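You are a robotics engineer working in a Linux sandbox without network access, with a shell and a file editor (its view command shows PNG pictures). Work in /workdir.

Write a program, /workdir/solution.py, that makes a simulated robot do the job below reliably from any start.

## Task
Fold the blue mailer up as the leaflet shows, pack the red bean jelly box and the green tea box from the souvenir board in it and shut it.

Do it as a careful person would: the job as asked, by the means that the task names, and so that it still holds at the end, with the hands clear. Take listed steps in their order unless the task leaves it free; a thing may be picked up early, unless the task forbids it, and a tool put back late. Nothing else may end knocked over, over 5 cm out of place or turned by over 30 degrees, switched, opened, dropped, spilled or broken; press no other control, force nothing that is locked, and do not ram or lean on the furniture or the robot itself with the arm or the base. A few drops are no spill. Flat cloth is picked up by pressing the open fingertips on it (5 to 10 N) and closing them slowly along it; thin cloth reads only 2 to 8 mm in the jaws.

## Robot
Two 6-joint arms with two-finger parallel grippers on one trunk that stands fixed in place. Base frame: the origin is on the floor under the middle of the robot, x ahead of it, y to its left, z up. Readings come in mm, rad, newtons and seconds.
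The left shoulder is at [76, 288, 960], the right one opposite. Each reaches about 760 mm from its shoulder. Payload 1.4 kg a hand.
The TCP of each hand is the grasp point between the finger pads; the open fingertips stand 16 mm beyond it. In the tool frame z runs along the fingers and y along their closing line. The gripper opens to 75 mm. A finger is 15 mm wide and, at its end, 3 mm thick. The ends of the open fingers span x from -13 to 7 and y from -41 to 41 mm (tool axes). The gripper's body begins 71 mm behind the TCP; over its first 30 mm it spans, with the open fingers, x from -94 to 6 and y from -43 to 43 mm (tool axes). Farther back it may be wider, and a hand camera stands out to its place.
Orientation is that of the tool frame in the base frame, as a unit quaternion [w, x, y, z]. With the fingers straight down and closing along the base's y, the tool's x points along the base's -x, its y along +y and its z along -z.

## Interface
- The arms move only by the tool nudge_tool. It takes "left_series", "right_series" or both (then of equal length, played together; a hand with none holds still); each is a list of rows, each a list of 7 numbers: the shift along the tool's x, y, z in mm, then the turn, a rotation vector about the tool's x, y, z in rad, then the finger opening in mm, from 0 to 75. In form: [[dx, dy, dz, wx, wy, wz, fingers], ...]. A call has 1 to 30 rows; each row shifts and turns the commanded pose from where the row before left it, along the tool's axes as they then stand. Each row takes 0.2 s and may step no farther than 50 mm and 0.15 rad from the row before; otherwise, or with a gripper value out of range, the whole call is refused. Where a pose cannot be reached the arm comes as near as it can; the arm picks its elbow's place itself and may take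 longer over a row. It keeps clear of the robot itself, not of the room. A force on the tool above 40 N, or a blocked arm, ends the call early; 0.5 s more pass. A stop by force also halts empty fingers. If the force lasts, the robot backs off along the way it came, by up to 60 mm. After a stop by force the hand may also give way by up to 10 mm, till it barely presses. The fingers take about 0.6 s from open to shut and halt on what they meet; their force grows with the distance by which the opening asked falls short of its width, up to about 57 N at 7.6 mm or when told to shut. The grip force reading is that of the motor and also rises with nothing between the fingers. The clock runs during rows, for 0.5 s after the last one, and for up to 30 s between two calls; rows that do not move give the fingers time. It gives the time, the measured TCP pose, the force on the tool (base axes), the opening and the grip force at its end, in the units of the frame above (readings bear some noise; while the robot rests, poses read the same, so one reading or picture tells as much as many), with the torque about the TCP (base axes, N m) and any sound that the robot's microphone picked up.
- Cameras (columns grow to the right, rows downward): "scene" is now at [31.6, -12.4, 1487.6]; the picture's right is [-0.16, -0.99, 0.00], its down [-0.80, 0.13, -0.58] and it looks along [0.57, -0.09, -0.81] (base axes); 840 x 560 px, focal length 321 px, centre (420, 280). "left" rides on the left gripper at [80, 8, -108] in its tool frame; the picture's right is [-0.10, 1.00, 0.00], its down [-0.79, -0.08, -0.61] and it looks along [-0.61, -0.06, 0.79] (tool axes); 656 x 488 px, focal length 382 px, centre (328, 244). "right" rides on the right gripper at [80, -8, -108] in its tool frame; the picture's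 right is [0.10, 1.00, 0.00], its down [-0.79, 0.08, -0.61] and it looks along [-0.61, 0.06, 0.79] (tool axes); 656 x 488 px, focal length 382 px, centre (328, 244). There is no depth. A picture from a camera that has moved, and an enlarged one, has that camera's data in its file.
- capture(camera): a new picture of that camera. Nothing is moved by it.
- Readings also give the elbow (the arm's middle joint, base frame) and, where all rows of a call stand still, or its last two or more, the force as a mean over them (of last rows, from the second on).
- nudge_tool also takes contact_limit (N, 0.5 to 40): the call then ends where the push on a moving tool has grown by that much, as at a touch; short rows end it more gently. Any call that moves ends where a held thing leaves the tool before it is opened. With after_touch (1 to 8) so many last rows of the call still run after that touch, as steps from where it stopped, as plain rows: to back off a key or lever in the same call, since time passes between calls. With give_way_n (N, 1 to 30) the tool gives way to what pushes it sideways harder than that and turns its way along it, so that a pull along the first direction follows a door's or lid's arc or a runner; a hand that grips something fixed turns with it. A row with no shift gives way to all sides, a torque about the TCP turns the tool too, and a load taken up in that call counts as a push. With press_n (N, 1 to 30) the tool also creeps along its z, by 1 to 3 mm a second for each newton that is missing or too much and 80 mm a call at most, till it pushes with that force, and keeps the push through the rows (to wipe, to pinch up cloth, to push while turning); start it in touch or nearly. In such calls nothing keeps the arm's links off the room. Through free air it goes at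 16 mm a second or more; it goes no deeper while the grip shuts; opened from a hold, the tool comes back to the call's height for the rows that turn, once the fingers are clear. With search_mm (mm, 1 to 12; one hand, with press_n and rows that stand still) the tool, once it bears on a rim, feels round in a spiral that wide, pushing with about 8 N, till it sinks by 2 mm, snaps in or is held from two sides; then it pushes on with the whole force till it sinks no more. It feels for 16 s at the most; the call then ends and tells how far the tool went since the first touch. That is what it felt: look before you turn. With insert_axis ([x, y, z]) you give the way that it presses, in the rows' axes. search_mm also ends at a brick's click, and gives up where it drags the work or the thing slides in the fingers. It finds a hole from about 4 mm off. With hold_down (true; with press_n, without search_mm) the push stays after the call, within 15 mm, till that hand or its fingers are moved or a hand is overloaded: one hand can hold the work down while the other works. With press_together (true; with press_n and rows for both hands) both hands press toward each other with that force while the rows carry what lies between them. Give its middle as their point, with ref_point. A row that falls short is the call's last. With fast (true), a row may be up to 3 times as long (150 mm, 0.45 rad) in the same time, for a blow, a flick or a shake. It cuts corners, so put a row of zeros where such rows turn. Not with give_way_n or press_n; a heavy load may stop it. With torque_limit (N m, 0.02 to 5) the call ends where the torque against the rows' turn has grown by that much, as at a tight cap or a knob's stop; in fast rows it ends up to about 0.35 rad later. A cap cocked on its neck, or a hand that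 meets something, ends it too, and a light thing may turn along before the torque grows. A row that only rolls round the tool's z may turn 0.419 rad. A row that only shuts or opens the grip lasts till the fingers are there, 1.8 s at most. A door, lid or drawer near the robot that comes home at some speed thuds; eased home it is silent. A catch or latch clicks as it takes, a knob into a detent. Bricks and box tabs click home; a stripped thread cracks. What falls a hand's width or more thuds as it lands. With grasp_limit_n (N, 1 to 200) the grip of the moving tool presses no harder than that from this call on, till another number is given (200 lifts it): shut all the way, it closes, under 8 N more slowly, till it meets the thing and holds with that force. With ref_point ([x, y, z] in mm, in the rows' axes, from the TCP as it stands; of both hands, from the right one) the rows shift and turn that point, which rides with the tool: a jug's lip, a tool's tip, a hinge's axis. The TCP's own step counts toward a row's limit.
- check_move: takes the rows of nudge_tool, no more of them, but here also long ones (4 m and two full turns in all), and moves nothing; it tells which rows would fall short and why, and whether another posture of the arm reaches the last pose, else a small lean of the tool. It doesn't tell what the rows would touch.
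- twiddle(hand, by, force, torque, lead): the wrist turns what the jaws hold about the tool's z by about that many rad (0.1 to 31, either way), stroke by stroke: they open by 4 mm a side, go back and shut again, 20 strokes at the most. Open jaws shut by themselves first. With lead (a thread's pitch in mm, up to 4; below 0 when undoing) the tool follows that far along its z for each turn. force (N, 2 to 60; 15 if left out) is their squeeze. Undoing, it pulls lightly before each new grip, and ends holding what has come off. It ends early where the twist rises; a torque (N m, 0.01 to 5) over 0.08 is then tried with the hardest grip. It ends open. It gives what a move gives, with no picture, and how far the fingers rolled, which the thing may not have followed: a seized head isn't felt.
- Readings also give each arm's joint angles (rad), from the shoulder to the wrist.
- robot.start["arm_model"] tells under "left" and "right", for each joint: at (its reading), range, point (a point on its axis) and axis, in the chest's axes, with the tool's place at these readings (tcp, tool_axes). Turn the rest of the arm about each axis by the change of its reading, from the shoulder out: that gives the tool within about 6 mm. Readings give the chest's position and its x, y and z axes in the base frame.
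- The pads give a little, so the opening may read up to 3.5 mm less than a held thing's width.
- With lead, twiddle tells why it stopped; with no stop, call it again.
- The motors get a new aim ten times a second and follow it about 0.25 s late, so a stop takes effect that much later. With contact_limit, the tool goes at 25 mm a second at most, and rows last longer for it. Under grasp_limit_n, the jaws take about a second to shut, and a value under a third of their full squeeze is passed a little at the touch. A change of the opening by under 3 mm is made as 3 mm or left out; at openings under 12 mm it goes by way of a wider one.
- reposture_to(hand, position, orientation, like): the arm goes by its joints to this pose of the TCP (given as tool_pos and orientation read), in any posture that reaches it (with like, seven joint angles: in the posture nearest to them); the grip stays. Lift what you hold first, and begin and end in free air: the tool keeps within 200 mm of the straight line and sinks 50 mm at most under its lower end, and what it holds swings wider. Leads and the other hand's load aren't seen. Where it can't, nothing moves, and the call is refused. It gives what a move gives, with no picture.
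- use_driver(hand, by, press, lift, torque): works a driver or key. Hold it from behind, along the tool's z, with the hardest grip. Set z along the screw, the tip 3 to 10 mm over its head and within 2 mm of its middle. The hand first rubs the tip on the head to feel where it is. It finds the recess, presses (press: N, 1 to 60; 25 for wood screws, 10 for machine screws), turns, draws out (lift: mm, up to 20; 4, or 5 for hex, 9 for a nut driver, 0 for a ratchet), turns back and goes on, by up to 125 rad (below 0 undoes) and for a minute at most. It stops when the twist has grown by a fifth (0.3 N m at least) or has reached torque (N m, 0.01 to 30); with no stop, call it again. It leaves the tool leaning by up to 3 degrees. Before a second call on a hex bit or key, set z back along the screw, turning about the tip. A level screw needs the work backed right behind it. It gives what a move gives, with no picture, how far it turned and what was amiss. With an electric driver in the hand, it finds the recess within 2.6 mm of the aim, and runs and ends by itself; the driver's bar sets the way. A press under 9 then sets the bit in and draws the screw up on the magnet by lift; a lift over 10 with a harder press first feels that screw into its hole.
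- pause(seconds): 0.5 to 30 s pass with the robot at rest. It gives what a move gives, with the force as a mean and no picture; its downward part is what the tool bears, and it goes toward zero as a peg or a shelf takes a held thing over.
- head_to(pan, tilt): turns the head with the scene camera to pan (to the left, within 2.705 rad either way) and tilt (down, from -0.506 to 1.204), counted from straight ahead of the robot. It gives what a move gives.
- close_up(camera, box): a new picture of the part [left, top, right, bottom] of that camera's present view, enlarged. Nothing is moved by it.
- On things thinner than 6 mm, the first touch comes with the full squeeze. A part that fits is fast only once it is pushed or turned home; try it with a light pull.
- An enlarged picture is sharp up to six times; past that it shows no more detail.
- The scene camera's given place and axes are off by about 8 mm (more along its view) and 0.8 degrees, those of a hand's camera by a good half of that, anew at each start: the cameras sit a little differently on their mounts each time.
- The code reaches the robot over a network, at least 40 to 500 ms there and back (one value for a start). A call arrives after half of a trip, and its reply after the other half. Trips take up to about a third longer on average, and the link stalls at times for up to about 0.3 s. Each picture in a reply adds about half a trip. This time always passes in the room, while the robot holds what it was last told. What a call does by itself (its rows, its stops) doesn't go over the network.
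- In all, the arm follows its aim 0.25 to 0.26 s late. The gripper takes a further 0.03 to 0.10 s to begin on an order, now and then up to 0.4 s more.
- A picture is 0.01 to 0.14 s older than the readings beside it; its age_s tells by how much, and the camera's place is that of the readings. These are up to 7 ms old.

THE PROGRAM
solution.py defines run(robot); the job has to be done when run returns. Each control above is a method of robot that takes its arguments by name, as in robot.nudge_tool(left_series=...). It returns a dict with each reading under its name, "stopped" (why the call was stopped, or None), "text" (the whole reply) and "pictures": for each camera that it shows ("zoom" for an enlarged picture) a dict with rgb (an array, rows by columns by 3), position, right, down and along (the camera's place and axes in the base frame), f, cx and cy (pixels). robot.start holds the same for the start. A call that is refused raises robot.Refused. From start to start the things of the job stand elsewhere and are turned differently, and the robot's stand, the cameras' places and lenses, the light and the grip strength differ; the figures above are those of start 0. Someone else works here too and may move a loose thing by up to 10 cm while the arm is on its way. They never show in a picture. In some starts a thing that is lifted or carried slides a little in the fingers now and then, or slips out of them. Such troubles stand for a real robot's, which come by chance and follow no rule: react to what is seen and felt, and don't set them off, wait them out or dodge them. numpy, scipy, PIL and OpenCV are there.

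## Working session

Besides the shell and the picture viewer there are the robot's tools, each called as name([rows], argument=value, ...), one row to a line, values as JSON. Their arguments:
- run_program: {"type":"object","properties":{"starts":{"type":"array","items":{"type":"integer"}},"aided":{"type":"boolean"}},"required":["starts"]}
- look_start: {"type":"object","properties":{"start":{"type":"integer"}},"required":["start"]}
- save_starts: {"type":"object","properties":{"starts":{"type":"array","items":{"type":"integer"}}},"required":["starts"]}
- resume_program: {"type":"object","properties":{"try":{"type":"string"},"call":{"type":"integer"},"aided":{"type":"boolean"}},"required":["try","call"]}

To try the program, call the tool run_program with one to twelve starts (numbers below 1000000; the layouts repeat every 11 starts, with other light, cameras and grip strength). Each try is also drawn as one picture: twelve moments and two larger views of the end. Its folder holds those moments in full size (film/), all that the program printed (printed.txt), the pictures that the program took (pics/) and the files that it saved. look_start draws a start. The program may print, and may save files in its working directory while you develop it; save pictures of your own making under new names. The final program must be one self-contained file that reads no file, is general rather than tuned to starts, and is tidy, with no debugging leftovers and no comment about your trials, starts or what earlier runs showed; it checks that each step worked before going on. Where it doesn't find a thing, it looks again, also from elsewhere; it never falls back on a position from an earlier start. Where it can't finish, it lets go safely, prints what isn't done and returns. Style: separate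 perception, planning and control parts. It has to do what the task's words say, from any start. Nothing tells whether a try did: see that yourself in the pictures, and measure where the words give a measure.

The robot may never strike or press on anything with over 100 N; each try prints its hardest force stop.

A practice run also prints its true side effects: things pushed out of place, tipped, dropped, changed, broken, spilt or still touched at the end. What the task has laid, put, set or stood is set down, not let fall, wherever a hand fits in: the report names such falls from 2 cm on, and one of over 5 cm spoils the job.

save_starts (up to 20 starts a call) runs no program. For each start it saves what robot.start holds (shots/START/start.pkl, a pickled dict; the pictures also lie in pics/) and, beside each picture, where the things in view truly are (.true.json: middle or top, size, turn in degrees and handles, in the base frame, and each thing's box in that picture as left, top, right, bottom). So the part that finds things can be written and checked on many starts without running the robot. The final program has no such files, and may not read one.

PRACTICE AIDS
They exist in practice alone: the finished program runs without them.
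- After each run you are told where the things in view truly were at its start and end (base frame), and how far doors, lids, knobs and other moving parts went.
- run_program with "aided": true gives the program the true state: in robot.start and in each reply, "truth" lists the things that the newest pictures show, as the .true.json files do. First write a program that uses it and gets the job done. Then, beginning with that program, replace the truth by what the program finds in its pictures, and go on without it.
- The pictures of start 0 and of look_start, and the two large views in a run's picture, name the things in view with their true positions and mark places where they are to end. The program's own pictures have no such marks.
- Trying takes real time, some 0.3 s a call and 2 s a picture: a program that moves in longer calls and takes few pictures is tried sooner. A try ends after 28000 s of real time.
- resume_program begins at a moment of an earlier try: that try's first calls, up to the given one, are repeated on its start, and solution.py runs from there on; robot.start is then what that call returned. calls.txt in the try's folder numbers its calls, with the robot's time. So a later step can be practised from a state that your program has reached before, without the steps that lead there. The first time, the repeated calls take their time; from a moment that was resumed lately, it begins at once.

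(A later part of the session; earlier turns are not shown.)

```bash
cd /workdir && cat src/10_geometry.py src/20_mailer.py src/30_arm.py
```

```text
import math
import re
from collections import Counter, namedtuple
from contextlib import suppress
from functools import lru_cache
from itertools import product

import cv2
import numpy as np
from scipy.spatial import cKDTree
from scipy.spatial.transform import Rotation

# ---------------------------------------------------------------------------
# Geometry (millimetres; angles in degrees unless they are joint angles)
# ---------------------------------------------------------------------------
X, Y, Z = np.eye(3)
HANDS = ("left", "right")


class Trouble(Exception):
    """A step cannot be done."""


def unit(v):
    v = np.asarray(v, float)
    return v / math.sqrt(v @ v)


def cross(a, b):
    return np.array([a[1] * b[2] - a[2] * b[1], a[2] * b[0] - a[0] * b[2], a[0] * b[1] - a[1] * b[0]])


def from_rotvec(v):
    return cv2.Rodrigues(np.asarray(v, float))[0]


def to_rotvec(R):
    return Rotation.from_matrix(R).as_rotvec()


def turn(axis, degrees):
    return from_rotvec(unit(axis) * math.radians(degrees))


def turns(axis, degrees):
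    return Rotation.from_rotvec(np.outer(degrees, axis), degrees=True).as_matrix()


def axes_from(z, x=None, y=None):
    """Axes with the given z whose x (or y) is nearest to the given direction."""
    z = unit(z)
    if x is None:
        x = cross(y, z)
    x = unit(x - z * np.dot(x, z))
    return np.column_stack([x, cross(z, x), z])


class Frame:
    """A rigid placement: origin p and axes R."""

    def __init__(self, p=(0, 0, 0), R=np.eye(3)):
        self.p, self.R = np.asarray(p, float), R

    def __call__(self, points):
        return np.asarray(points, float) @ self.R.T + self.p

    def __matmul__(self, other):
        return Frame(self(other.p), self.R @ other.R)

    def local(self, points):
        return (np.asarray(points, float) - self.p) @ self.R

    def inverse(self):
        return Frame(-self.p @ self.R, self.R.T)

    def shifted(self, by):
        return Frame(self.p + by, self.R)

    def turned(self, R, about):
        return Frame(about + R @ (self.p - about), R @ self.R)

    def towards(self, other, share):
        return Frame(self.p + (other.p - self.p) * share, self.R @ from_rotvec(to_rotvec(self.R.T @ other.R) * share))


def placed(point, R, at):
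    """The frame with axes R whose own point `at` lies on `point`."""
    return Frame(np.asarray(point, float) - R @ np.asarray(at, float), R)


# ---------------------------------------------------------------------------
# The mailer's cut. Its frame: origin on the table under the middle of the
# floor panel, y towards the lid. Side +1 is the right one (x > 0).
# ---------------------------------------------------------------------------
CARD = 3.0
SPRING = 13.0
RAISED = 14.0
HANDLES = {"front": 0, "tuck": 6, "wingL": 14, "wingR": 14, "fearL": 20, "fearR": 20}        # with what each costs to raise
SIDES = (1, -1)
SUFFIX = {1: "R", -1: "L"}
Panel = namedtuple("Panel", "parent hinge outward outline")
Card = namedtuple("Card", "points sheets")          # the mailer as an obstacle: points on it, and its panels' frames


def _cut():
    def mirrored(points):
        return [(-x, y) for x, y in points][::-1]

    corner = [(56 + 22 * math.cos(a), 269 + 22 * math.sin(a)) for a in np.linspace(0, math.pi / 2, 5)]
    notch = [(-11 * math.cos(a), -122 + 11 * math.sin(a)) for a in np.linspace(0, math.pi, 7)]
    ear = [(90.5, 60), (139, 60), (142.7, 64), (142.7, 104), (118, 118), (90.5, 120)]
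    wing = [(83, 125), (93, 127), (103, 131.5), (113, 139.5), (124, 151.5), (138.4, 171), (138.4, 206), (83, 225.5)]
    cut = {
        "floor": Panel(None, (0, 0), (0, 1), [(-93.4, -56.5), (93.4, -56.5), (93.4, 56.5), (-93.4, 56.5)]),
        "front": Panel("floor", (0, -56.5), (0, -1), [(-90.5, -122), *notch, (90.5, -122), (90.5, -56.5), (-90.5, -56.5)]),
        "back": Panel("floor", (0, 56.5), (0, 1), [(-90.5, 56.5), (90.5, 56.5), (90.5, 122), (-90.5, 122)]),
        "lid": Panel("back", (0, 121.5), (0, 1), [(-83, 122), (83, 122), (83, 232.3), (-83, 232.3)]),
        "tuck": Panel("lid", (0, 231), (0, 1), [(-78, 232.3), (78, 232.3), *corner, *mirrored(corner)]),
    }
    for side in SIDES:
        s = SUFFIX[side]
        for name, parent, (x, y), outline in (
                ("fear", "front", (89.7, -84), [(x, -y) for x, y in ear][::-1]),
                ("bear", "back", (89.7, 84), ear),
                ("outer", "floor", (93.4, 0), [(93.4, -58), (159, -58), (159, 58), (93.4, 58)]),
                ("top", "outer" + s, (158.2, 0), [(159, -54.2), (164.9, -54), (164.9, 54), (159, 54.2)]),
                ("inner", "top" + s, (164.9, 0), [(164.9, -54), (228.5, -51.2), (228.5, 51.2), (164.9, 54)]),
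                ("wing", "lid", (82, 188), wing)):
            cut[name + s] = Panel(parent, (side * x, y), (side, 0), outline if side > 0 else mirrored(outline))
    return cut


PANELS = _cut()
NAMES = list(PANELS)
OUTLINES = {name: np.c_[panel.outline, np.zeros(len(panel.outline))] for name, panel in PANELS.items()}
LENGTH = {name: max(np.subtract(panel.outline, panel.hinge) @ panel.outward) for name, panel in PANELS.items()}
SLOTS = [[(side * 86.4 + dx, y + dy) for dx, dy in ((-2.3, -12), (-2.3, 12), (2.3, 12), (2.3, -12))]
         for side in SIDES for y in (30, -30)]


def inside(outline, points):
    a = np.asarray(outline, float)[:, None]
    b = np.roll(a, -1, 0)
    x, y = points[None, :, 0], points[None, :, 1]
    crossing = (b[..., 0] - a[..., 0]) * (y - a[..., 1]) / (b[..., 1] - a[..., 1] + 1e-12) + a[..., 0]
    return (((a[..., 1] > y) != (b[..., 1] > y)) & (x < crossing)).sum(0) % 2 == 1


def _edge_samples(step=5.0):
    """Rows of: panel, x, y, outward normal x, y, whether another panel joins there."""
    rows = []
    for k, (name, panel) in enumerate(PANELS.items()):
        for ring in [panel.outline] + (SLOTS if name == "floor" else []):
            for a, b in zip(np.array(ring), np.roll(ring, -1, 0)):
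                count = max(1, round(np.linalg.norm(b - a) / step))
                normal = unit([b[1] - a[1], a[0] - b[0]])
                points = a + np.outer((np.arange(count) + 0.5) / count, b - a)
                joined = np.any([inside(p.outline, points + 0.8 * normal) for p in PANELS.values()], 0)
                rows += [(k, *p, *normal, j and ring is panel.outline) for p, j in zip(points, joined)]
    return np.array(rows)


EDGES = _edge_samples()


def _surface_samples(step=14.0):
    samples = {}
    for k, (name, panel) in enumerate(PANELS.items()):
        low, high = np.min(panel.outline, 0), np.max(panel.outline, 0)
        grid = np.mgrid[low[0] + step:high[0] - 5:step, low[1] + step:high[1] - 5:step].reshape(2, -1).T
        points = np.vstack([grid[inside(panel.outline, grid)], EDGES[EDGES[:, 0] == k, 1:3][::2]])
        samples[name] = np.c_[points, np.zeros(len(points))]
    return samples


SURFACES = _surface_samples()


def rest_angle(top):
    """Where a crease comes to rest after it has been bent this far."""
    return 0.6 * (top - 13)


def strength(name):
    """The moment (N mm) under which a crease gives way; it has bent by SPRING degrees by then."""
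    return 1.1 * np.ptp(np.array(PANELS[name].outline) @ np.abs(PANELS[name].outward[::-1]))


class Mailer:
    """The mailer as it stands: its frame and the angle of each crease (0 is flat)."""

    def __init__(self, frame, angles=None):
        self.frame = frame
        self.angles = {name: 0.0 for name in NAMES[1:]} | (angles or {})
        self.panels = {"floor": frame @ Frame([0, 0, CARD / 2])}      # a panel's own z is 0 inside the card
        for name in NAMES[1:]:
            parent, hinge, outward, _ = PANELS[name]
            R = turn([outward[1], -outward[0], 0], self.angles[name])
            self.panels[name] = self.panels[parent] @ Frame().turned(R, np.array([*hinge, 0]))

    def bent(self, angles):
        return Mailer(self.frame, self.angles | angles)

    def loaded(self, name, point, force):
        """The shape while a force on a panel strains the free creases that carry it."""
        angles = {}
        while (name := PANELS[name].parent) != "floor":
            crease = self.crease(name)
            if name == "lid" or self.angles["outerL"] < 80 and self.angles["outerR"] < 80:
                angles[name] = self.angles[name] + SPRING * cross(point - crease.p, force) @ crease.R[:, 0] / strength(name)
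        return self.bent(angles)

    def moved(self, frame):
        return Mailer(frame, self.angles)

    def handles(self):
        """The flaps that stand up far enough from a flat panel to be pinched."""
        return [name for name in HANDLES if self.angles[name] > RAISED and self.crease(name).R[2, 2] > 0.99]

    def holds(self, point):
        return inside(PANELS["floor"].outline, self.frame.local([point]))[0]

    def outlines(self):
        return [frame(OUTLINES[name]) for name, frame in self.panels.items()]

    def screens(self, eye, point):
        """The outlines of the panels whose planes pass between an eye and a point."""
        return [frame(OUTLINES[name]) for name, frame in self.panels.items() if frame.local(eye)[2] * frame.local(point)[2] < 0]

    def card(self, without=()):
        sheets = {name: frame for name, frame in self.panels.items() if name not in without}
        return Card(np.vstack([frame(SURFACES[name]) for name, frame in sheets.items()]), sheets)

    def crease(self, name):
        """A crease's frame: its panel turns about x, and lies along y while it is flat."""
        parent, hinge, outward, _ = PANELS[name]
        return self.panels[parent] @ Frame([*hinge, 0], axes_from(Z, y=np.array([*outward, 0.0])))

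    def around(self, name, along, radius, angle, under=0.0):
        """The point at a radius and angle from a crease, `along` it, and `under` a panel standing at that angle."""
        return self.crease(name)(np.multiply.outer(along, X) + turn(X, angle) @ [0, radius, -under])


# ---------------------------------------------------------------------------
# Arm model
# ---------------------------------------------------------------------------
class Arm:
    """Kinematics of one arm, as read and as it truly stands.

    Joints: azimuth, shoulder, elbow, wrist pitch, wrist yaw, roll (rad).
    """

    LINKS = (20.0, 264.0, 252.3, 73.9)
    FOREARM_BEND = -0.2401
    WRIST_TO_TCP = np.array([44.1, 0, 166.3])
    LOW = np.array([-2.5, -1.53, 0.27, -1.53, -1.53, -2.05])
    HIGH = np.array([2.5, 2.05, 3.05, 1.53, 1.53, 2.05])
    STIFFNESS = np.array([80, 80, 80, 30, 15, 15.0])               # N m / rad
    FRICTION = np.radians([0.22, 0.72, 0.6, 0.42, 0.44, 0.4])      # how far a joint trails its command
    BACKLASH = np.radians([0.14, 0.02, 0.01, 0.02, 0.02, 0.08])
    FLEX = np.radians([0, 0.06, 0.05, 0.45, 0.7, 0])               # per N m of weight
    # Spread of the errors: joint zeros, foot shift, foot tilt, camera shift, camera turn.
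    ERROR_SPREAD = np.r_[np.radians([1, 1.5, 1.5, 3, 2, 2]), 8, 5, 5, np.radians([0.6, 0.8]),
                         5, 4, 6, np.radians([0.4, 0.4, 0.3])]
    # Balls that cover the links, as blends of shoulder, elbow, knuckle, wrist and wrist motor.
    BALLS = np.maximum(0, 1 - np.abs(np.r_[0.3, 0.55, 0.8, np.linspace(1, 2, 6), 2.5, 3, 3.5, 4][:, None] - np.arange(5)))
    UPPER_ARM = slice(0, 4)
    LOWER_ARM = slice(5, None)
    BALL_RADIUS = 35.0

    def __init__(self, hand):
        self.hand = hand
        self.side = 1 if hand == "left" else -1
        self.foot = np.array([60.0, 300 * self.side, 960])
        self.set_errors(np.zeros(len(self.ERROR_SPREAD)))

    def set_errors(self, errors):
        self.errors = errors
        self.misplaced = Frame().turned(from_rotvec([errors[9], errors[10], 0]), self.foot).shifted(errors[6:9])

    def joints(self, reply):
        j, s = reply[self.hand + "_joint angles"], self.side
        return np.array([-s * j[0], j[1], j[3], j[4], s * (j[5] - math.pi / 2), -s * j[6]])

    def chain(self, q):
        """The tool's frame, and a point on each joint's axis with that axis."""
        out = np.array([math.cos(q[0]), math.sin(q[0]), 0])
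        across = np.array([-out[1], out[0], 0])

        def way(angle):
            return math.cos(angle) * Z + math.sin(angle) * out

        pitch = q[1] + q[2] + q[3]
        shoulder = self.foot + self.LINKS[0] * out
        elbow = shoulder + self.LINKS[1] * way(q[1])
        knuckle = elbow + self.LINKS[2] * way(q[1] + q[2] + self.FOREARM_BEND)
        wrist = knuckle + self.LINKS[3] * way(pitch)
        normal = way(pitch - math.pi / 2)
        z = way(pitch) * math.cos(q[4]) + across * math.sin(q[4])
        x = -normal * math.cos(q[5]) - cross(z, normal) * math.sin(q[5])
        R = np.column_stack([x, cross(z, x), z])
        return (Frame(wrist + R @ self.WRIST_TO_TCP, R), np.array([self.foot, shoulder, elbow, knuckle, wrist, wrist]),
                np.array([Z, across, across, across, normal, z]))

    def read_pose(self, q):
        return self.chain(q)[0]

    def postures(self, p, R):
        """For true tool poses: joint readings, their margin to the limits (below 0: out of reach), the balls."""
        l0, l1, l2, l3 = self.LINKS
        R = self.misplaced.R.T @ R
        w = self.misplaced.local(p) - R @ self.WRIST_TO_TCP - self.foot
        azimuth = np.arctan2(w[:, 1], w[:, 0])
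        out = np.c_[np.cos(azimuth), np.sin(azimuth), np.zeros(len(w))]
        x, y, z = R.transpose(2, 0, 1)
        yaw = np.arcsin(np.clip(z[:, 1] * out[:, 0] - z[:, 0] * out[:, 1], -1, 1))
        pitch = (np.arctan2((z * out).sum(1), z[:, 2]) + 0.5) % (2 * math.pi) - 0.5
        r, h = np.hypot(w[:, 0], w[:, 1]) - l0 - l3 * np.sin(pitch), w[:, 2] - l3 * np.cos(pitch)
        span = np.hypot(r, h)
        bend = np.arccos(np.clip((span * span - l1 * l1 - l2 * l2) / (2 * l1 * l2), -1, 1))
        shoulder = np.arctan2(r, h) - np.arctan2(l2 * np.sin(bend), l1 + l2 * np.cos(bend))
        elbow = bend - self.FOREARM_BEND

        def upright(ahead, up):
            return out * ahead[:, None] + Z * up[:, None]

        normal = upright(-np.cos(pitch), np.sin(pitch))
        roll = np.arctan2((normal * y).sum(1), -(normal * x).sum(1))
        q = np.c_[azimuth, shoulder, elbow, pitch - shoulder - elbow, yaw, roll] - self.errors[:6]
        margin = np.minimum(np.minimum(q - self.LOW, self.HIGH - q).min(1), (l1 + l2 - 2 - span) / 60)
        corners = [l0 * out, upright(l0 + l1 * np.sin(shoulder), l1 * np.cos(shoulder)), upright(l0 + r, h), w, w + 66 * normal]
        return q, margin, self.misplaced(self.foot + self.BALLS @ np.stack(corners, 1))

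    def weight_torques(self, q):
        tool, points, axes = self.chain(q)
        masses = ((1, 1.2, (points[1] + points[2]) / 2), (2, 1.0, (points[2] + points[3]) / 2),
                  (3, 0.45, (points[3] + points[4]) / 2), (4, 0.4, points[4]), (5, 0.7, points[4] + 70 * tool.R[:, 2]))
        torques = np.zeros(6)
        for last, kg, centre in masses:
            lever = centre - points
            torques[:last + 1] += (9.81e-3 * kg * (lever[:, 0] * axes[:, 1] - lever[:, 1] * axes[:, 0]))[:last + 1]
        return torques

    def push_torques(self, q, force, at):
        """Joint torques (N m) with which the tool's point `at` exerts this force."""
        tool, points, axes = self.chain(q)
        return np.cross(axes, tool(at) - points) @ force / 1000

    def give(self, q, heading):
        """How far the links stand from the motors' readings; heading is each joint's last way of moving."""
        return self.FLEX * self.weight_torques(q) - self.BACKLASH * heading

    def true_pose(self, q, give=0):
        return self.misplaced @ self.read_pose(q + self.errors[:6] + give)

    def true_camera(self, q, give, mount):
        e = self.errors
        return self.true_pose(q, give) @ Frame(mount.p + e[11:14], from_rotvec(e[14:17]) @ mount.R)

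    def solve(self, pose):
        """Joint readings at which the tool truly stands at a pose, and their margin to the limits."""
        q, margin = (part[0] for part in self.postures(pose.p[None], pose.R[None])[:2])
        return q - self.FLEX * self.weight_torques(q), margin

    def led_pose(self, pose, force, at):
        """Where the command stands while the tool, at this pose, exerts a force."""
        q = self.solve(pose)[0]
        return self.true_pose(q + self.push_torques(q, force, at) / self.STIFFNESS)


# The gripper in the tool's frame. Sections of a finger: distance from its tip, least x, thickness.
TIP = np.array([0, 0, 16.0])
BALL = np.array([0, 0, 12.0])        # middle of the shut fingertips, which poke like a ball of about 4 mm radius
FINGER = np.array([(0, -6, 2.5), (30, -33, 7.5), (58, -58, 20), (74, -94, 29), (87, -94, 29)])
FINGER_EDGE = 6.5
FINGER_LINES = np.array([(x, side, z) for side in SIDES for x, z in ((3, 13), (3, -60), (-3, 13), (-66, -58))], float)
BLOCKS = np.array([[(-94, -47, -100), (7, 47, -71)], [(-74, -30, -195), (-14, 30, -100)],
                   [(-14, -12, -135), (70, 12, -105)], [(66, -22, -140), (100, 22, -102)]], float)


def hand_hulls(opening):
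    """Corners of the gripper's convex pieces."""
    fingers = [np.array([(x, side * (opening / 2 + y), TIP[2] - back) for back, least, thick in pair
                         for y in (0, thick) for x in (least, FINGER_EDGE)])
               for side in SIDES for pair in zip(FINGER, FINGER[1:])]
    return fingers + [np.array([(x, y, z) for z in block[:, 2] for y in block[:, 1] for x in block[:, 0]])
                      for block in BLOCKS]


def hand_distance(points, opening):
    """About how far points (in the tool's frame) lie outside the gripper."""
    def outside(*excess):
        return np.sqrt(sum(np.maximum(e, 0) ** 2 for e in excess)) + np.minimum(np.maximum.reduce(excess), 0)

    x, y, z = points[..., 0], np.abs(points[..., 1]), points[..., 2]
    back, across = TIP[2] - z, y - opening / 2
    least, thick = (np.interp(back, FINGER[:, 0], FINGER[:, k]) for k in (1, 2))
    distance = outside(np.maximum(x - FINGER_EDGE, 0.74 * (least - x)), np.maximum(-across, across - thick),
                       np.maximum(-back, back - FINGER[-1, 0]))
    for low, high in BLOCKS:
        distance = np.minimum(distance, outside(np.maximum(low[0] - x, x - high[0]), y - high[1],
                                                np.maximum(low[2] - z, z - high[2])))
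    return distance
```

```bash
cd /workdir && cat src/45_planning.py
```

```text
# ---------------------------------------------------------------------------
# Planning: poses and ways that the arms reach without touching what they should not
# ---------------------------------------------------------------------------
RANDOM = np.random.default_rng(0)
NO_PUSH = np.zeros(3)
NOTHING = np.zeros((0, 4))
BENCH_FRONT, BENCH_TOP = 165.0, 925.0           # the robot's own stand
FIELD_LOW, FIELD_HIGH, FIELD_STEP = np.array([-150, 0, -250]), np.array([155, 120, 70]), 2.5
CORNERS = sorted(product(range(-160, 161, 40), range(-160, 161, 40), (0, 40, 90)), key=np.linalg.norm)      # of a way, from its middle

# Where the tool should truly be, its opening, and the force that its point `at` should exert (None: as before).
Aim = namedtuple("Aim", "pose grip push at", defaults=(None, None, None, None))
# The tool's point `at` is to be on `point`, with one of the given axes; card: the mailer's points at that moment.
Stop = namedtuple("Stop", "point axes card grip push at", defaults=(0, NO_PUSH, TIP))
Route = namedtuple("Route", "cost hand aims hold", defaults=((),))       # hold: aims of the other hand
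NO_ROUTE = Route(math.inf, None, [])


def _all_axes():
    axes = []
    for tilt in range(0, 91, 10):
        count = max(1, round(30 * math.sin(math.radians(tilt))))
        for azimuth in np.arange(count) * 360 / count:
            lean = turn(turn(Z, azimuth) @ X, tilt) @ axes_from(-Z, x=X)
            axes += [lean @ turn(Z, roll) for roll in range(0, 360, 20)]
    return np.array(axes)


ANY_AXES = _all_axes()


@lru_cache(maxsize=None)
def hand_field(opening):
    grid = np.stack(np.meshgrid(*(np.arange(a, b + 1, FIELD_STEP, dtype=np.float32) for a, b in zip(FIELD_LOW, FIELD_HIGH)),
                                indexing="ij"), -1)
    return hand_distance(grid, opening).astype(np.float32)


@lru_cache(maxsize=None)
def hand_skin(opening):
    shares = np.array([[1, 0], [0.5, 0.5], [0, 1]])
    return thinned(np.vstack([np.kron(np.kron(shares, shares), shares) @ hull for hull in hand_hulls(opening)]), 12)


def thinned(points, step):
    return points[np.unique(np.floor(points / step), axis=0, return_index=True)[1]]


def swept(stops):
    """The card at all these stops at once."""
    return Card(thinned(np.vstack([stop.card.points for stop in stops]), 8), stops[0].card.sheets)


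def balls(centres, radius):
    return np.c_[centres, np.full(len(centres), radius)]


def arm_solid(arm, aims):
    """Balls (x, y, z, radius) that stand for an arm, and for its command, at all these aims."""
    parts = [NOTHING]
    for aim in aims:
        for pose in [aim.pose] + ([arm.led_pose(aim.pose, aim.push, aim.at)] if np.any(aim.push) else []):
            parts += [balls(pose(hand_skin(round(aim.grip))), 0),
                      balls(arm.postures(pose.p[None], pose.R[None])[2][0], arm.BALL_RADIUS)]
    return thinned(np.vstack(parts), 14)


def hand_gaps(p, R, opening, points):
    """For each tool pose and point: its distance from the gripper, and how far it is behind the fingertips."""
    local = points.astype(np.float32) @ R.astype(np.float32) - (p[:, None] @ R).astype(np.float32)
    local[..., 1] = np.abs(local[..., 1])
    field = hand_field(5 * round(opening / 5))
    cell = [np.clip((local[..., k] - float(FIELD_LOW[k])) / FIELD_STEP + 0.5, 0, field.shape[k] - 1).astype(np.int32)
            for k in range(3)]
    return field[tuple(cell)], float(TIP[2]) - local[..., 2]


class Room:
    """The table top and what stands on it beside the mailer."""

    slack = 0               # how much farther than usual an arm may push the springy card aside

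    def __init__(self, table, outline=((0, -900), (900, -900), (900, 900), (0, 900))):
        self.table, self.outline = table, np.array(outline, np.float32)
        self.things = NOTHING

    def support(self, points):
        """How far inside the table's edge these points lie, at least."""
        return min(cv2.pointPolygonTest(self.outline, (float(x), float(y)), True) for x, y, _ in np.atleast_2d(points))

    def clearances(self, mailer, frames):
        """How far the mailer's low parts are from the things on the table when it stands at each of these frames."""
        card = mailer.frame.local(mailer.card().points)
        gaps = cKDTree(card[card[:, 2] < 45, :2]).query([frame.local(self.things[:, :3])[:, :2] for frame in frames], distance_upper_bound=100)[0]
        return np.min(gaps - self.things[:, 3], axis=1, initial=100)

    def slide_way(self, mailer, goal):
        """Frames along which the mailer gets to a goal, round what lies in its way, and a cost for the detour."""
        start, shares = mailer.frame, np.linspace(0, 1, 19)
        first, last = self.clearances(mailer, [start, goal])
        wanted = np.interp(shares, (0, 0.3, 0.7, 1), np.minimum([first, 25, 25, last], 25))
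        bows = [NO_PUSH] + [turn(Z, 45 * k) @ X * far for far in (30, 70, 120) for k in range(8)]
        detours = [(np.linalg.norm(bow) / 25 + 1.5 * abs(lead), bow, lead) for bow in bows for lead in (0, 0.5, -0.5, 1, -1)]
        best = math.inf, None
        for cost, bow, lead in sorted(detours, key=lambda detour: detour[0]):       # lead: how far the turn is ahead of the shift
            if cost >= best[0]:
                break
            turned, shifted = (np.clip(shares * (1 + abs(lead)) - max(0, late), 0, 1) for late in (-lead, lead))
            way = [Frame(start.p + (goal.p - start.p) * b + bow * 4 * share * (1 - share), start.towards(goal, a).R)
                   for share, a, b in zip(shares, turned, shifted)]
            short = max(0, np.max(wanted - self.clearances(mailer, way)), 45 - self.support([frame.p for frame in way[3:]]))
            if short < 10 and cost + short / 2 < best[0]:
                best = cost + short / 2, way
        return best

    def strain(self, arm, p, R, opening, card, solid, berth=0.0, leeway=7):
        """Joint angles for tool poses, and a cost for nearing limits and obstacles (infinite where it won't do).

        The fingertips may touch the card and the table unless a berth is asked for.
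        """
        q, margin, links = arm.postures(p, R)
        cost = np.where(margin > 0.06, (np.maximum(0, 0.25 - margin) / 0.1) ** 2, np.inf)
        cost += np.maximum(0, -arm.side * q[:, 0] - 0.7) ** 2

        def charge(shortfall, most):
            live = np.isfinite(cost)
            if live.any():
                short = np.maximum(shortfall(p[live], R[live], links[live]).reshape(live.sum(), -1).max(1), 0)
                cost[live] += np.where(short < most, (short / 2) ** 2, np.inf)

        def wanted(back):
            return np.maximum(np.clip(0.16 * (back - 25), -4, 10), berth or -4)

        def table(p, R, links):
            corners = np.vstack(hand_hulls(opening))
            x, z = (p[:, k:k + 1] + R[:, k] @ corners.T for k in (0, 2))
            lower = links[:, arm.LOWER_ARM] - arm.BALL_RADIUS
            return np.c_[self.table + wanted(TIP[2] - corners[:, 2]) - z, np.minimum(BENCH_FRONT - x, BENCH_TOP - z),
                         self.table + 10 - lower[..., 2], np.minimum(BENCH_FRONT - lower[..., 0], BENCH_TOP - lower[..., 2]) + 18]

        def own_arm(p, R, links):
            return 55 - hand_distance((links[:, arm.UPPER_ARM] - p[:, None]) @ R, opening)

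        def links_near(points, radius):
            tree = cKDTree(points)
            reach = arm.BALL_RADIUS + radius + 12
            return lambda p, R, links: reach - tree.query(links, distance_upper_bound=reach)[0]

        def near(points):
            return points[np.linalg.norm(points[:, :3] - p.mean(0), axis=1) < 270 + np.ptp(p, axis=0).max()]

        def hand_card(p, R, links):
            gap, back = hand_gaps(p, R, opening, near(card.points))
            return wanted(back) - gap

        def pierced(p, R, links):
            ends = p[:, None] + (FINGER_LINES + np.sign(FINGER_LINES) * Y * opening / 2) @ R.transpose(0, 2, 1)
            through = np.zeros(len(p), bool)
            for name, frame in card.sheets.items():
                a, b = frame.local(ends).reshape(len(p), -1, 2, 3).transpose(2, 0, 1, 3)
                pose, line = np.nonzero(a[..., 2] * b[..., 2] < 0)
                a, b = a[pose, line], b[pose, line]
                through[pose[inside(PANELS[name].outline, a + (b - a) * a[:, 2:] / (a - b)[:, 2:])]] = True
            return through * 10.0

        def hand_solid(p, R, links):
            return 14 + near(solid)[:, 3] - hand_gaps(p, R, opening, near(solid)[:, :3])[0]

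        solid = np.vstack([solid, self.things])
        checks = [table, own_arm, pierced] + [links_near(solid[solid[:, 3] == r, :3], r) for r in set(solid[:, 3])]
        for check in checks + [hand_solid] * bool(len(near(solid))):
            charge(check, leeway)
        for check in [links_near(card.points, 0)] + [hand_card] * bool(len(near(card.points))):
            charge(check, leeway + self.slack)
        return q, cost

    def route(self, arm, stops, solid=NOTHING):
        """Chooses the tool's axes at each stop so that the arm is strained and turned least."""
        layers = []
        for earlier, stop in zip([None] + stops, stops):
            p = stop.point - stop.axes @ stop.at
            q, cost = self.strain(arm, p, stop.axes, stop.grip, stop.card, solid)
            live = np.flatnonzero(np.isfinite(cost))
            q, cost, axes, p, before = q[live], cost[live], stop.axes[live], p[live], None
            if layers and len(live):
                q0, cost0, axes0, p0, _ = layers[-1]
                swing = np.degrees(np.arccos(np.clip((axes.reshape(-1, 9) @ axes0.reshape(-1, 9).T - 1) / 2, -1, 1)))
                near = (swing < 30) & (axes[..., 2] @ axes0[..., 2].T > 0.955) & (np.abs(q[:, 5:] - q0[:, 5]) < 1)
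                total = cost0 + np.where(near, (swing / 25) ** 2, np.inf)
                i, j = np.nonzero(np.isfinite(total))
                total[i, j] += self.brush((p0[j], axes0[j], earlier.card.points), (p[i], axes[i], stop.card.points), stop)
                cost, before = cost + total.min(1), total.argmin(1)
            if not np.isfinite(cost).any():
                return Route(math.inf, arm.hand, [])
            layers.append((q, cost, axes, p, before))
        aims, k = [], np.argmin(cost)
        for stop, (_, _, axes, p, before) in zip(stops[::-1], layers[::-1]):
            aims.insert(0, Aim(Frame(p[k], axes[k]), stop.grip, stop.push, stop.at))
            k = None if before is None else before[k]
        return Route(float(cost.min()), arm.hand, aims)

    @staticmethod
    def brush(starts, ends, stop):
        """Costs for the card's coming near the gripper behind the fingertips on moves from stop to stop."""
        near = np.linalg.norm(stop.card.points - stop.point, axis=1) < 190
        near &= stop.card.points[:, 2] > stop.point[2]
        short = 0
        for share in (0.25, 0.5, 0.75):
            p, R, points = (a + (b - a) * share for a, b in zip(starts, ends))
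            gap, back = hand_gaps(p, R / np.linalg.norm(R, axis=1, keepdims=True), stop.grip, points[near])
            short = np.maximum(short, np.max(np.minimum(0.4 * (back - 30), 22) - gap, axis=1, initial=0))
        return (short / 9) ** 3

    def held_route(self, arm, stops, cost, solid=NOTHING):
        """Like route, for a hand that keeps one of several holds throughout; each hold has a cost of its own."""
        cost, places = np.array(cost, float), []
        for k, stop in enumerate(stops):
            places.append(stop.point - (stop.axes @ stop.at[..., None])[..., 0])
            cost[arm.postures(places[k], stop.axes)[1] <= 0.06] = np.inf
            if not np.isfinite(cost).any():
                return Route(math.inf, arm.hand, [])
        for stop, p in zip(stops, places):
            live = np.isfinite(cost)
            cost[live] += self.strain(arm, p[live], stop.axes[live], stop.grip, stop.card, solid)[1]
            if not np.isfinite(cost).any():
                return Route(math.inf, arm.hand, [])
        k = np.argmin(cost)
        return Route(float(cost[k]), arm.hand, [Aim(Frame(p[k], stop.axes[k]), stop.grip, stop.push, stop.at[k])
                                                for stop, p in zip(stops, places)])

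    def press(self, arm, point, force, card, solid):
        """The route on which the shut fingertips press down on a point, as hard as the arm's command may lead."""
        p = point - ANY_AXES @ BALL
        q, cost = self.strain(arm, p, ANY_AXES, 0, card, solid)
        tries = [(k, share) for k in np.argsort(cost + ANY_AXES[:, 2, 2])[:40] for share in (1, 0.8, 0.6) if np.isfinite(cost[k])]
        if not tries or self.support(point) < 8:
            return Route(math.inf, arm.hand, [])
        aims = [Aim(Frame(p[k], ANY_AXES[k]), 0, -Z * force * share, BALL) for k, share in tries]
        led = [arm.led_pose(aim.pose, aim.push, BALL) for aim in aims]
        cost = np.array([cost[k] + 15 * (1 - share) + 0.3 * ANY_AXES[k, 2, 2] for k, share in tries])
        cost += Room(0).strain(arm, np.array([a.p for a in led]), np.array([a.R for a in led]), 0, Card(card.points[:0], {}), solid)[1] / 4
        return Route(float(cost.min()), arm.hand, [aims[np.argmin(cost)]])

    def standoff(self, arm, pose, opening, card, solid):
        """A pose in free air from which a straight move leads to this one."""
        back = -pose.R[:, 2]
        ways = [unit(a * back + b * Z + side) for a, b in ((1, 0), (1, 1), (0, 1), (0.2, 0.2))
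                for side in [NO_PUSH] + [turn(Z, k * 45) @ X * 0.6 for k in range(8)]]
        shifts = np.array([way * length for length in (30, 50, 75, 12) for way in ways] + [NO_PUSH])
        R = np.repeat(pose.R[None], len(shifts), 0)
        cost = np.arange(len(shifts)) / 50
        for share, berth in zip(np.arange(1, 9) / 8, (0, 2, 4, 6, 7, 8, 8, 16)):
            cost += np.minimum(self.strain(arm, pose.p + shifts * share, R, opening, card, solid, berth, 50)[1], 1000)
        return pose.shifted(shifts[np.argmin(cost)])

    def carry_way(self, arm, start, end, card, solid, load):
        """A cost, and poses along which a load (points in the tool's frame) is carried low, level and clear of everything."""
        around, shares = cKDTree(np.vstack([card.points, solid[:, :3]])), np.linspace(0, 1, 25)
        yaw = math.degrees(to_rotvec(end.R @ start.R.T)[2])
        best = math.inf, None
        for corner, angle in product(CORNERS, (yaw, yaw - math.copysign(360, yaw))):
            p = start.p + np.outer(shares, end.p - start.p) + np.outer(1 - np.abs(2 * shares - 1), corner)
            R = turns(Z, shares * angle) @ start.R
            cost = np.linalg.norm(corner) / 20 + corner[2] / 8
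            if cost < best[0] and arm.postures(p, R)[1].min() > 0.06:
                gaps = around.query(p[:, None] + load @ R.transpose(0, 2, 1), distance_upper_bound=28)[0].min(1)
                cost += np.sum(np.maximum(0, 28 - gaps) ** 2) / 8
                if cost < best[0] and gaps.min() > min(15, gaps[0], gaps[-1]) - 3:
                    cost += self.strain(arm, p, R, 0, card, solid, 22, 22)[1].sum()
                    best = min(best, (cost, list(map(Frame, p[2::2], R[2::2]))), key=lambda plan: plan[0])
        return best

    def way(self, arm, start, end, opening, card, solid):
        """Poses between which the joints can go straight from one pose to another through free air."""
        ends = [arm.postures(pose.p[None], pose.R[None])[0][0] for pose in (start, end)]
        scale = np.array([450, 450, 400, 250, 180, 120])
        cramped = np.minimum(self.strain(arm, np.array([start.p, end.p]), np.array([start.R, end.R]), opening, card, solid, 12, 30)[1], 60)

        def length(a, b):
            return np.linalg.norm((a - b) * scale, axis=-1)

        def free_share(a, b, berth):
            qs = np.linspace(a, b, 3 + int(length(a, b) / 16))[1:-1]
            poses = [arm.true_pose(q) for q in qs]
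            p, R = np.array([pose.p for pose in poses]), np.array([pose.R for pose in poses])
            from_ends = np.array([length(qs, q) for q in ends])
            midway = from_ends.min(0) > 70
            allowed = 10 + cramped @ np.clip(1.5 - from_ends / 80, 0, 1)
            blocked = np.zeros(len(qs), bool)
            for part, wanted in ((midway, berth), (~midway, 12)):
                if part.any():
                    blocked[part] = self.strain(arm, p[part], R[part], opening, card, solid, wanted, 30)[1] > allowed[part]
            return np.argmax(blocked) / (len(qs) + 1) if blocked.any() else 1

        trees = [[[q]] for q in ends]          # two trees of branches grow towards each other
        for k in range(700):
            berth = 28 if k < 120 else 14
            mine, theirs = trees[k % 2], trees[1 - k % 2]
            branch = mine[0]
            if k:
                pose = arm.true_pose(mine[RANDOM.integers(len(mine))][-1] if k > 30 else branch[0])
                pose = pose.shifted(Z * RANDOM.uniform(0, 130) - pose.R[:, 2] * RANDOM.uniform(0, 90))
                q = arm.postures(pose.p[None], pose.R[None])[0][0] + RANDOM.normal(0, min(15 + k, 110), 6) / scale
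                q = np.clip(q + (theirs[0][0] - q) * RANDOM.uniform() ** 2, arm.LOW + 0.2, arm.HIGH - 0.2)
                branch = min(mine, key=lambda branch: length(branch[-1], q))
                share = free_share(branch[-1], q, berth) - 0.15
                if share * length(branch[-1], q) < 20:
                    continue
                branch = branch + [branch[-1] + (q - branch[-1]) * share]
                mine.append(branch)
            other = min(theirs, key=lambda other: length(other[-1], branch[-1]))
            if free_share(branch[-1], other[-1], berth) == 1:
                way = (branch + other[::-1])[::1 if k % 2 == 0 else -1]
                for i in range(len(way) - 2, 0, -1):
                    if free_share(way[i - 1], way[i + 1], berth) == 1:
                        del way[i]
                return [arm.true_pose(q) for q in way[1:-1]] + [end]
        raise Trouble("the %s arm has no free way" % arm.hand)
```

```bash
cd /workdir && sed -n 1,330p src/70_job.py
```

```text
# ---------------------------------------------------------------------------
# The job
# ---------------------------------------------------------------------------
def cheapest(routes):
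    return min(routes, key=lambda route: route.cost, default=NO_ROUTE)


class Straddles:
    """The ways to set the jaws across a flap: places along its crease, leans in its plane, and either finger inside."""

    def __init__(self, name, places, leans):
        self.name = name
        self.along, self.lean, self.flip = np.array([(a, b, c) for a in places for b in leans for c in SIDES], float).T
        self.axes = np.array([turn(Z, lean) @ axes_from(-Y, y=Z * flip) for lean, flip in zip(self.lean, self.flip)])
        self.corner = TIP - np.outer(np.sign(self.axes[:, 1, 0].round(3)), X) * FINGER_EDGE
        self.cost = (self.lean / 15) ** 2

    def stop(self, mailer, radius, angle, tool, grip, push=NO_PUSH, inner=0.0, under=0.0):
        """The fingertips' leading corner, `inner` towards the inner finger, lies at a radius and angle from the crease.

        The tool stands as if it held the flap at the angle `tool`.
        """
        return Stop(mailer.around(self.name, self.along, radius, angle, under),
                    mailer.crease(self.name).R @ turn(X, tool) @ self.axes, mailer.card(without=[self.name]),
                    grip, push, self.corner + np.outer(self.flip, Y) * inner)

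    def astride(self, mailer, radius, angle, tool):
        """Two stops that bring the open jaws down over the edge of a flap, which may lie aslant between them."""
        slant = (LENGTH[self.name] - radius) * math.sin(math.radians(tool - angle))
        stop = self.stop(mailer, radius, angle, tool, round(abs(slant)) + 17, NO_PUSH, slant / 2)
        return [stop._replace(at=stop.at + Z * (LENGTH[self.name] - radius + 10)), stop]


def poke(mailer, name, along, angle, radius, under=5.0, force=0.0, shift=NO_PUSH):
    """The stop at which the shut fingertips push a panel, which stands at an angle, square to its face."""
    shape = mailer.bent({name: angle})
    push = shape.crease(name).R @ turn(X, angle) @ Z * force
    shape = shape.loaded(name, shape.around(name, along, radius, angle), push)
    return Stop(shape.around(name, along, radius, angle, under) + shift, ANY_AXES, shape.card(), 0, push, BALL)


SET = 0.6                   # the share of a bend that a crease keeps when it is held for a while
OVERBEND = 148
UPRIGHT = 88
# How a side wall is rolled: angles of its three creases, the fingertip's radius, the tool's angle, opening and push.
ROLL = np.array([(50, 0, 0, 52, 65, 0, 0), (70, 8, 8, 52, 68, 20, 1), (90, 12, 10, 52, 72, 45, 2), (90, 40, 12, 53, 75, 62, 2),
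                 (90, 68, 12, 54, 76, 72, 2), (90, 92, 14, 54, 78, 70, 3), (90, 95, 30, 55, 82, 61, 4), (90, 95, 48, 56, 86, 49, 5),
                 (90, 95, 62, 57, 90, 35, 5)])
PLACES = {"front": (-60, -30, 30, 60), "tuck": (-40, 0, 40), "wing": (0,), "fear": (0,)}


class Skills:
    """What the hands can do with the mailer. Each skill has a planner, which lists routes, and carries out one route."""

    def __init__(self, eyes, hands, mailer):
        self.eyes, self.hands, self.body, self.room = eyes, hands, hands.body, hands.room
        self.mailer = mailer
        self.latched, self.pressed_home = set(), False
        self.tries, self.jams = Counter(), Counter()
        self.holder, self.parting = "right", []
        self.doubted = np.zeros(3)          # where a hand's camera last missed a box

    def clear(self):
        """Parks both arms; one may have to make way for the other."""
        waiting = [OTHER[self.holder], self.holder]
        for _ in range(4):
            for hand in list(waiting):
                with suppress(Trouble):
                    self.hands.park(hand, self.mailer)
                    waiting.remove(hand)
            if not waiting:
                return
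            self.let_go(waiting)

    def let_go(self, hands=HANDS):
        """Frees the hands from their work: first the one that does not hold the mailer down."""
        body = self.body
        for hand in sorted(hands, key=lambda hand: hand == self.holder):
            with suppress(Trouble):
                body.relax(hand)
                body.move({hand: [Aim(grip=min(75, body.opening(hand) + 16 * (body.opening(hand) > 1)))]}, wait=2, grasp_limit_n=200)
                self.hands.leave(hand, self.mailer)

    def held_routes(self, stops, cost, hands=HANDS):
        return [self.room.held_route(self.body.arms[hand], stops, cost) for hand in hands]

    def prise_routes(self, m, name):
        ways = Straddles(name, PLACES[name.rstrip("LR")], range(-36, 37, 12))
        grip = min(75, LENGTH[name] + 10)
        push = -Z * 27 - m.crease(name).R[:, 1] * 4
        tried = self.tries["raise the flap " + name]
        dip = (-3.2, -4.7, -2.5, -6)[tried % 4]
        stops = [ways.stop(m, -7, 0, 90 + dip, grip, -Z * 2, grip / 2 + 1.5, -CARD / 2)]
        stops += [ways.stop(m, -7, 0, 90 + roll, grip - 7, push, grip / 2 - 1, -CARD / 2) for roll in (dip, 7, 16, 28, 42)]
        cost = 2 * ways.cost + (tried > 1) * 4 * (ways.along != np.take(np.unique(ways.along), tried, mode="wrap"))
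        return self.held_routes(stops, np.where([self.room.support(spot) > 5 for spot in stops[0].point], cost, np.inf))

    def prise(self, route, name):
        """Raises a flat panel: one fingertip presses beside the crease, the other takes the edge, and the hand rolls."""
        m, body = self.mailer, self.body
        _, hand, aims, _ = route
        self.hands.reach(hand, aims[0], m, exactly=True)
        share = body.press(hand, aims[1].push * Z, 36 - 3 * self.jams["raise the flap " + name])
        aims = [aim._replace(push=aim.push * share) for aim in aims]
        body.move({hand: [aims[1]]}, wait=1, grasp_limit_n=12)
        body.move({hand: [Aim(grip=0)]}, wait=2)
        snug = max(body.opening(hand), LENGTH[name]) - 5.5
        self.mark("grip", hand, name)
        body.move({hand: [aim._replace(grip=grip) for aim, grip in zip(aims[2:], (0, 0, snug, snug))]}, step=22)
        self.mark("roll", hand, name)
        last = body.drives[hand].pose
        body.move({hand: [Aim(last, 75, NO_PUSH), Aim(last.shifted(Z * 5 - last.R[:, 2] * 10))]}, step=8, grasp_limit_n=200)
        self.mailer = m.bent({name: 19})
        self.hands.leave(hand, self.mailer)

    def front_routes(self, m, top=140):
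        ways = Straddles("front", PLACES["front"], range(-36, 37, 12))
        now, r = m.angles["front"], LENGTH["front"] - 16
        routes = []
        for first, turned in sorted({(max(now, a), b) for a in (40, 52, 64) for b in (130, 118)}):
            stops = ways.astride(m, r, now, first)
            stops += [ways.stop(m, r, angle, angle, 0, -Z * 3) for angle in np.linspace(first, turned, 6)]
            stops += [ways.stop(m, r, turned + (top - turned) * share, turned, 0, -Z * push, inner)
                      for share, push, inner in ((0.3, 4, -1), (0.65, 5, -3), (1, 7, -4))]
            stops += [ways.stop(m, r, top, turned, 20, NO_PUSH, -10, under) for under in (10, 75)]
            routes += self.held_routes(stops, ways.cost + (first - now) ** 2 / 400 + (130 - turned) / 4)
        return routes

    def fold_front(self, route, name="front"):
        """Takes the raised front wall by its edge, folds it right over and presses it down."""
        m, body = self.mailer, self.body
        _, hand, aims, _ = route
        self.take(hand, aims)
        self.mark("pinch", hand, name)
        body.move({hand: aims[3:8]}, step=20)
        self.mark("turned", hand, name)
        body.move({hand: aims[8:11]}, step=15, wait=1, grasp_limit_n=8)
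        self.overbend(hand, name, -Z, 1.5)
        self.mark("press", hand, name)
        body.move({hand: aims[11:]}, step=10, grasp_limit_n=200)
        self.mailer = m.bent({name: 78})
        self.hands.leave(hand, self.mailer)

    def take(self, hand, aims, squeeze=200):
        """Pinches a flap: over it, astride it, and with it in line with the fingers."""
        body = self.body
        self.hands.reach(hand, aims[0], self.mailer)
        body.settle(hand)
        body.move({hand: [aims[1]]}, step=10, grasp_limit_n=squeeze)
        body.move({hand: [Aim(grip=aims[1].grip - 15 if aims[1].grip > 26 else 0)]}, wait=1)
        body.move({hand: [aims[2]]}, step=10, wait=1)

    def slide_routes(self, m, name, frames):
        ways = Straddles(name, PLACES[name.rstrip("LR")], range(-45, 46, 15))
        now, r = m.angles[name], LENGTH[name] - 22
        routes = []
        for first, last in sorted({(max(now, a), max(now, b)) for a in (42, 62, 80) for b in (42, 65, 88)}):
            rest = max(now, rest_angle(max(first, last)))
            stops = ways.astride(m, r, now, first)
            stops += [ways.stop(m.moved(frame), r, angle, angle, 0, -Z * 2) for frame, angle in zip(frames, np.linspace(first, last, len(frames)))]
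            stops += ways.astride(m.moved(frames[-1]), r, rest, last)[::-1]
            routes += self.held_routes(stops, ways.cost / 2 + (first - now) ** 2 / 300 + (last - now) / 30 + np.linalg.norm(PANELS[name].hinge) / 40)
        return routes

    def slide(self, way):
        """Slides the mailer by a raised flap along a way, or as much of it as one hold allows; tells if it did."""
        m, plans = self.mailer, []
        for frames, fine in ((way[::3], 0), (way[:13:2], 12), (way[:7], 24)):
            route = cheapest(route for name in m.handles() for route in self.slide_routes(m, name, frames))
            plans.append((route.cost + fine, route, frames[-1]))
            if route.cost < 15:
                break
        cost, (_, hand, aims, _), end = min(plans, key=lambda plan: plan[0])
        if not math.isfinite(cost):
            return False
        self.take(hand, aims)
        self.mark("taken", hand)
        self.body.move({hand: aims[3:-2]}, step=20)
        self.body.settle(hand, 4, 2, math.inf)
        self.mark("there", hand)
        self.mailer = m.moved(end)
        self.body.relax(hand)
        self.body.move({hand: [aims[-2]._replace(grip=aims[-2].grip - 12), *aims[-2:]]}, step=10)
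        self.hands.leave(hand, self.mailer)
        return True

    def lift_routes(self, m):
        ways = Straddles("tuck", PLACES["tuck"], range(-45, 46, 15))
        back, lid, tuck = (m.angles[name] for name in ("back", "lid", "tuck"))
        routes = []
        for first, top in ((a, b) for a in (45, 70) for b in (135, 125, 115)):
            stops = ways.astride(m, 36, tuck, max(tuck, first - back - lid))
            for angle, tool in np.linspace((back, max(back + lid + tuck, first)), (top, top - 10), 8):
                shape = m.bent({"back": angle, "lid": lid if angle == back else 0})
                stops.append(ways.stop(shape, 36, tool - angle - shape.angles["lid"], tool - angle - shape.angles["lid"], 0,
                                       shape.panels["lid"].R[:, 1] * 6 * (angle > back)))
            stops += [ways.stop(m.bent({"back": angle}), 36, -10, -10, 0) for angle in (0.85 * top, 0.7 * top)]
            stops += ways.astride(m.bent({"back": SET * top, "lid": 0}), 36, 3, -5)[::-1]
            routes += [self.with_holder(m, route, stops, [(x, y, -y / 30) for x in (-60, 0, 60) for y in (-40, -20)], 15)
                       for route in self.held_routes(stops, ways.cost / 2 + np.abs(ways.along) / 20 + (first - 45) / 15 + (135 - top) / 5)]
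        return routes

    def lift_lid(self, route):
        """Takes the lid by its raised tuck flap and draws it up, taut, so that the back wall rises with it."""
        body = self.body
        hand, aims = self.hold_for(route)
        self.take(hand, aims)
        self.mark("taken", hand, "back")
        body.move({hand: aims[3:6]}, step=12)
        self.mark("half", hand, "back")
        body.move({hand: aims[6:-4]}, step=12)
        self.mark("up", hand, "back")
        body.move({hand: [Aim(push=NO_PUSH)]})
        body.pause(8)
        self.mark("held", hand, "back")
        body.move({hand: aims[-4:]}, step=15)
        self.end(hand, {"back": 66, "tuck": 5})

    def back_routes(self, m):
        now, routes = m.angles["back"], []
        for x in (-55, 0, 55):
            places = [(now, 115, 30), (now, 115, 12)] + [(a, r, 5, 2.5) for a, r in zip(np.linspace(now + 5, 130, 4), (115, 115, 110, 90))]
            places += [(OVERBEND, 55, 5, 4), (120, 80, 8), (100, 100, 8), (88, 120, 16)]
            spots = [(side * far, y, abs(side * far - x) / 30) for side in SIDES for far, y in ((115, -30), (140, -44), (185, -38))]
            routes += self.poke_routes(m, [poke(m, "back", x, *place) for place in places], spots, 15)
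        return routes

    def overbend(self, hand, name, way, under):
        """Presses a wall, whose ears by now bear on the side panels, just so far over and keeps it there for a while."""
        body, force, held = self.body, 8, 0
        while held < 5:
            body.move({hand: [Aim(push=way * force)]}, wait=5)
            _, y, z = self.mailer.crease(name).local(body.pose(hand)(body.drives[hand].at))
            lack = OVERBEND - math.degrees(math.atan2(z, y) + under / math.hypot(y, z))
            self.mark("%.0f N %.0f" % (force, OVERBEND - lack), hand, name)
            held += lack < 2.5 or force == 19 or held > 0
            force = min(19, force + np.clip(lack - 1, -4, 2.5))

    def fold_back(self, route):
        """A fingertip pushes the back wall over from behind, so far that it springs back no more than to upright."""
        body = self.body
        hand, aims = self.begin(route)
        body.follow(hand, aims[1:2], within=4)
        body.move({hand: aims[2:-3]}, step=15)
        self.overbend(hand, "back", unit(unit(aims[-4].push) - Z), 4)
        body.move({hand: aims[-3:]}, step=15)
        self.end(hand, {"back": SET * OVERBEND})

    def true_routes(self, m, name):
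        now, routes = m.angles[name], []
        for x in (-70, 70):
            for r in (52, 100)[:1 + (name == "back")]:
                places = [(now, r, 25), (now, r, 10), ((now + 92) / 2, r, 5, 1), (92, r, 4, 330 / r), (88, r, 8), (85, r, 16)]
                routes += self.poke_routes(m, [poke(m, name, x, *place) for place in places], [(x, 0, 0) for x in (-50, 0, 50)], 15)
        return routes

    def true_up(self, route, name):
        """Pushes a wall that has sagged until its ears stand on the floor."""
        body = self.body
        hand, aims = self.begin(route)
        body.follow(hand, aims[1:3], within=3)
        body.move({hand: aims[3:4]}, step=8)
        self.mark("push", hand, name)
        body.pause(8)
        self.mark("held", hand, name)
        body.move({hand: aims[4:]}, step=4)
        self.end(hand, {name: UPRIGHT})

    def with_holder(self, m, route, stops, spots, force=12):
        """Adds the other hand, pressing on one of the spots (x, y, cost), to a route."""
        if not math.isfinite(route.cost):
            return route
        solid, card = arm_solid(self.body.arms[route.hand], route.aims), swept(stops)
        holds = [self.room.press(self.body.arms[OTHER[route.hand]], m.frame([x, y, 73 if abs(x) == 90 else CARD + 4]), force, card, solid) for x, y, _ in spots]
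        costs = [hold.cost + spot[2] for hold, spot in zip(holds, spots)]
        return route._replace(cost=route.cost + min(costs), hold=holds[np.argmin(costs)].aims)

    def poke_routes(self, m, stops, spots, force=12):
        return [self.with_holder(m, self.room.route(arm, stops), stops, spots, force) for arm in self.body.arms.values()]

    def hold_for(self, route):
        """Holds the mailer for a route; returns the working hand and its aims."""
        _, hand, aims, hold = route
        self.holder = OTHER[hand]
        if len(hold) == 1:
            self.hands.reach(OTHER[hand], hold[0], self.mailer, exactly=True)
        else:
            self.take(OTHER[hand], hold)
            self.body.move({OTHER[hand]: hold[3:4]})
            self.mailer = self.mailer.bent({"front": UPRIGHT})
        self.parting = hold[4:]
        drift = self.body.miss(OTHER[hand]) * (X + Y)
        self.mailer = self.mailer.moved(self.mailer.frame.shifted(drift))
        self.mark("drift %s" % self.mailer.frame.p)
        return hand, [aim._replace(pose=aim.pose.shifted(drift)) for aim in aims]

    def begin(self, route):
        hand, aims = self.hold_for(route)
        self.hands.reach(hand, aims[0], self.mailer)
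        self.body.settle(hand)
        return hand, aims

    def end(self, hand, angles):
        self.mailer = mailer = self.mailer.bent(angles)
        self.hands.leave(hand, mailer)
        if self.parting:
            self.body.relax(OTHER[hand])
            self.body.move({OTHER[hand]: [Aim(grip=self.parting[0].grip), Aim(), *self.parting]}, step=10)
        self.hands.leave(OTHER[hand], mailer)

    def sweep_routes(self, m, name, to, rest):
        now, r = m.angles[name], LENGTH[name] - 10
        way, up = np.sign(to - now), np.sign(m.crease(name).R[2, 0])
        stops = [poke(m, name, -14 * up, now, radius, way * 14) for radius in (r + 25, r)]
        stops += [poke(m, name, up * np.interp(angle, (0, 90), (-13, -6)), angle, r, way * 5, way * strength(name) / r)
                  for angle in np.linspace(now + way * 8, to, 2 + int(abs(to - now) / 25))]
        stops += [poke(m, name, 0, angle, r, way * under) for angle, under in (((to + rest) / 2, 8), (rest, 18))]
        return self.poke_routes(m, stops, [(-PANELS[name].outward[0] * x, 0, x / 100) for x in (0, 30, 60)], 15)

    def sweep(self, route, name, _, rest):
        """A fingertip sweeps an ear or a wing round, past the angle at which it is to rest."""
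        body = self.body
        hand, aims = self.begin(route)
        for aim in aims[1:-2]:
            body.follow(hand, [aim], within=4)
            self.mark("s", hand, name)
        body.pause(8)
        body.move({hand: aims[-2:]}, step=10)
        self.end(hand, {name: rest})
```

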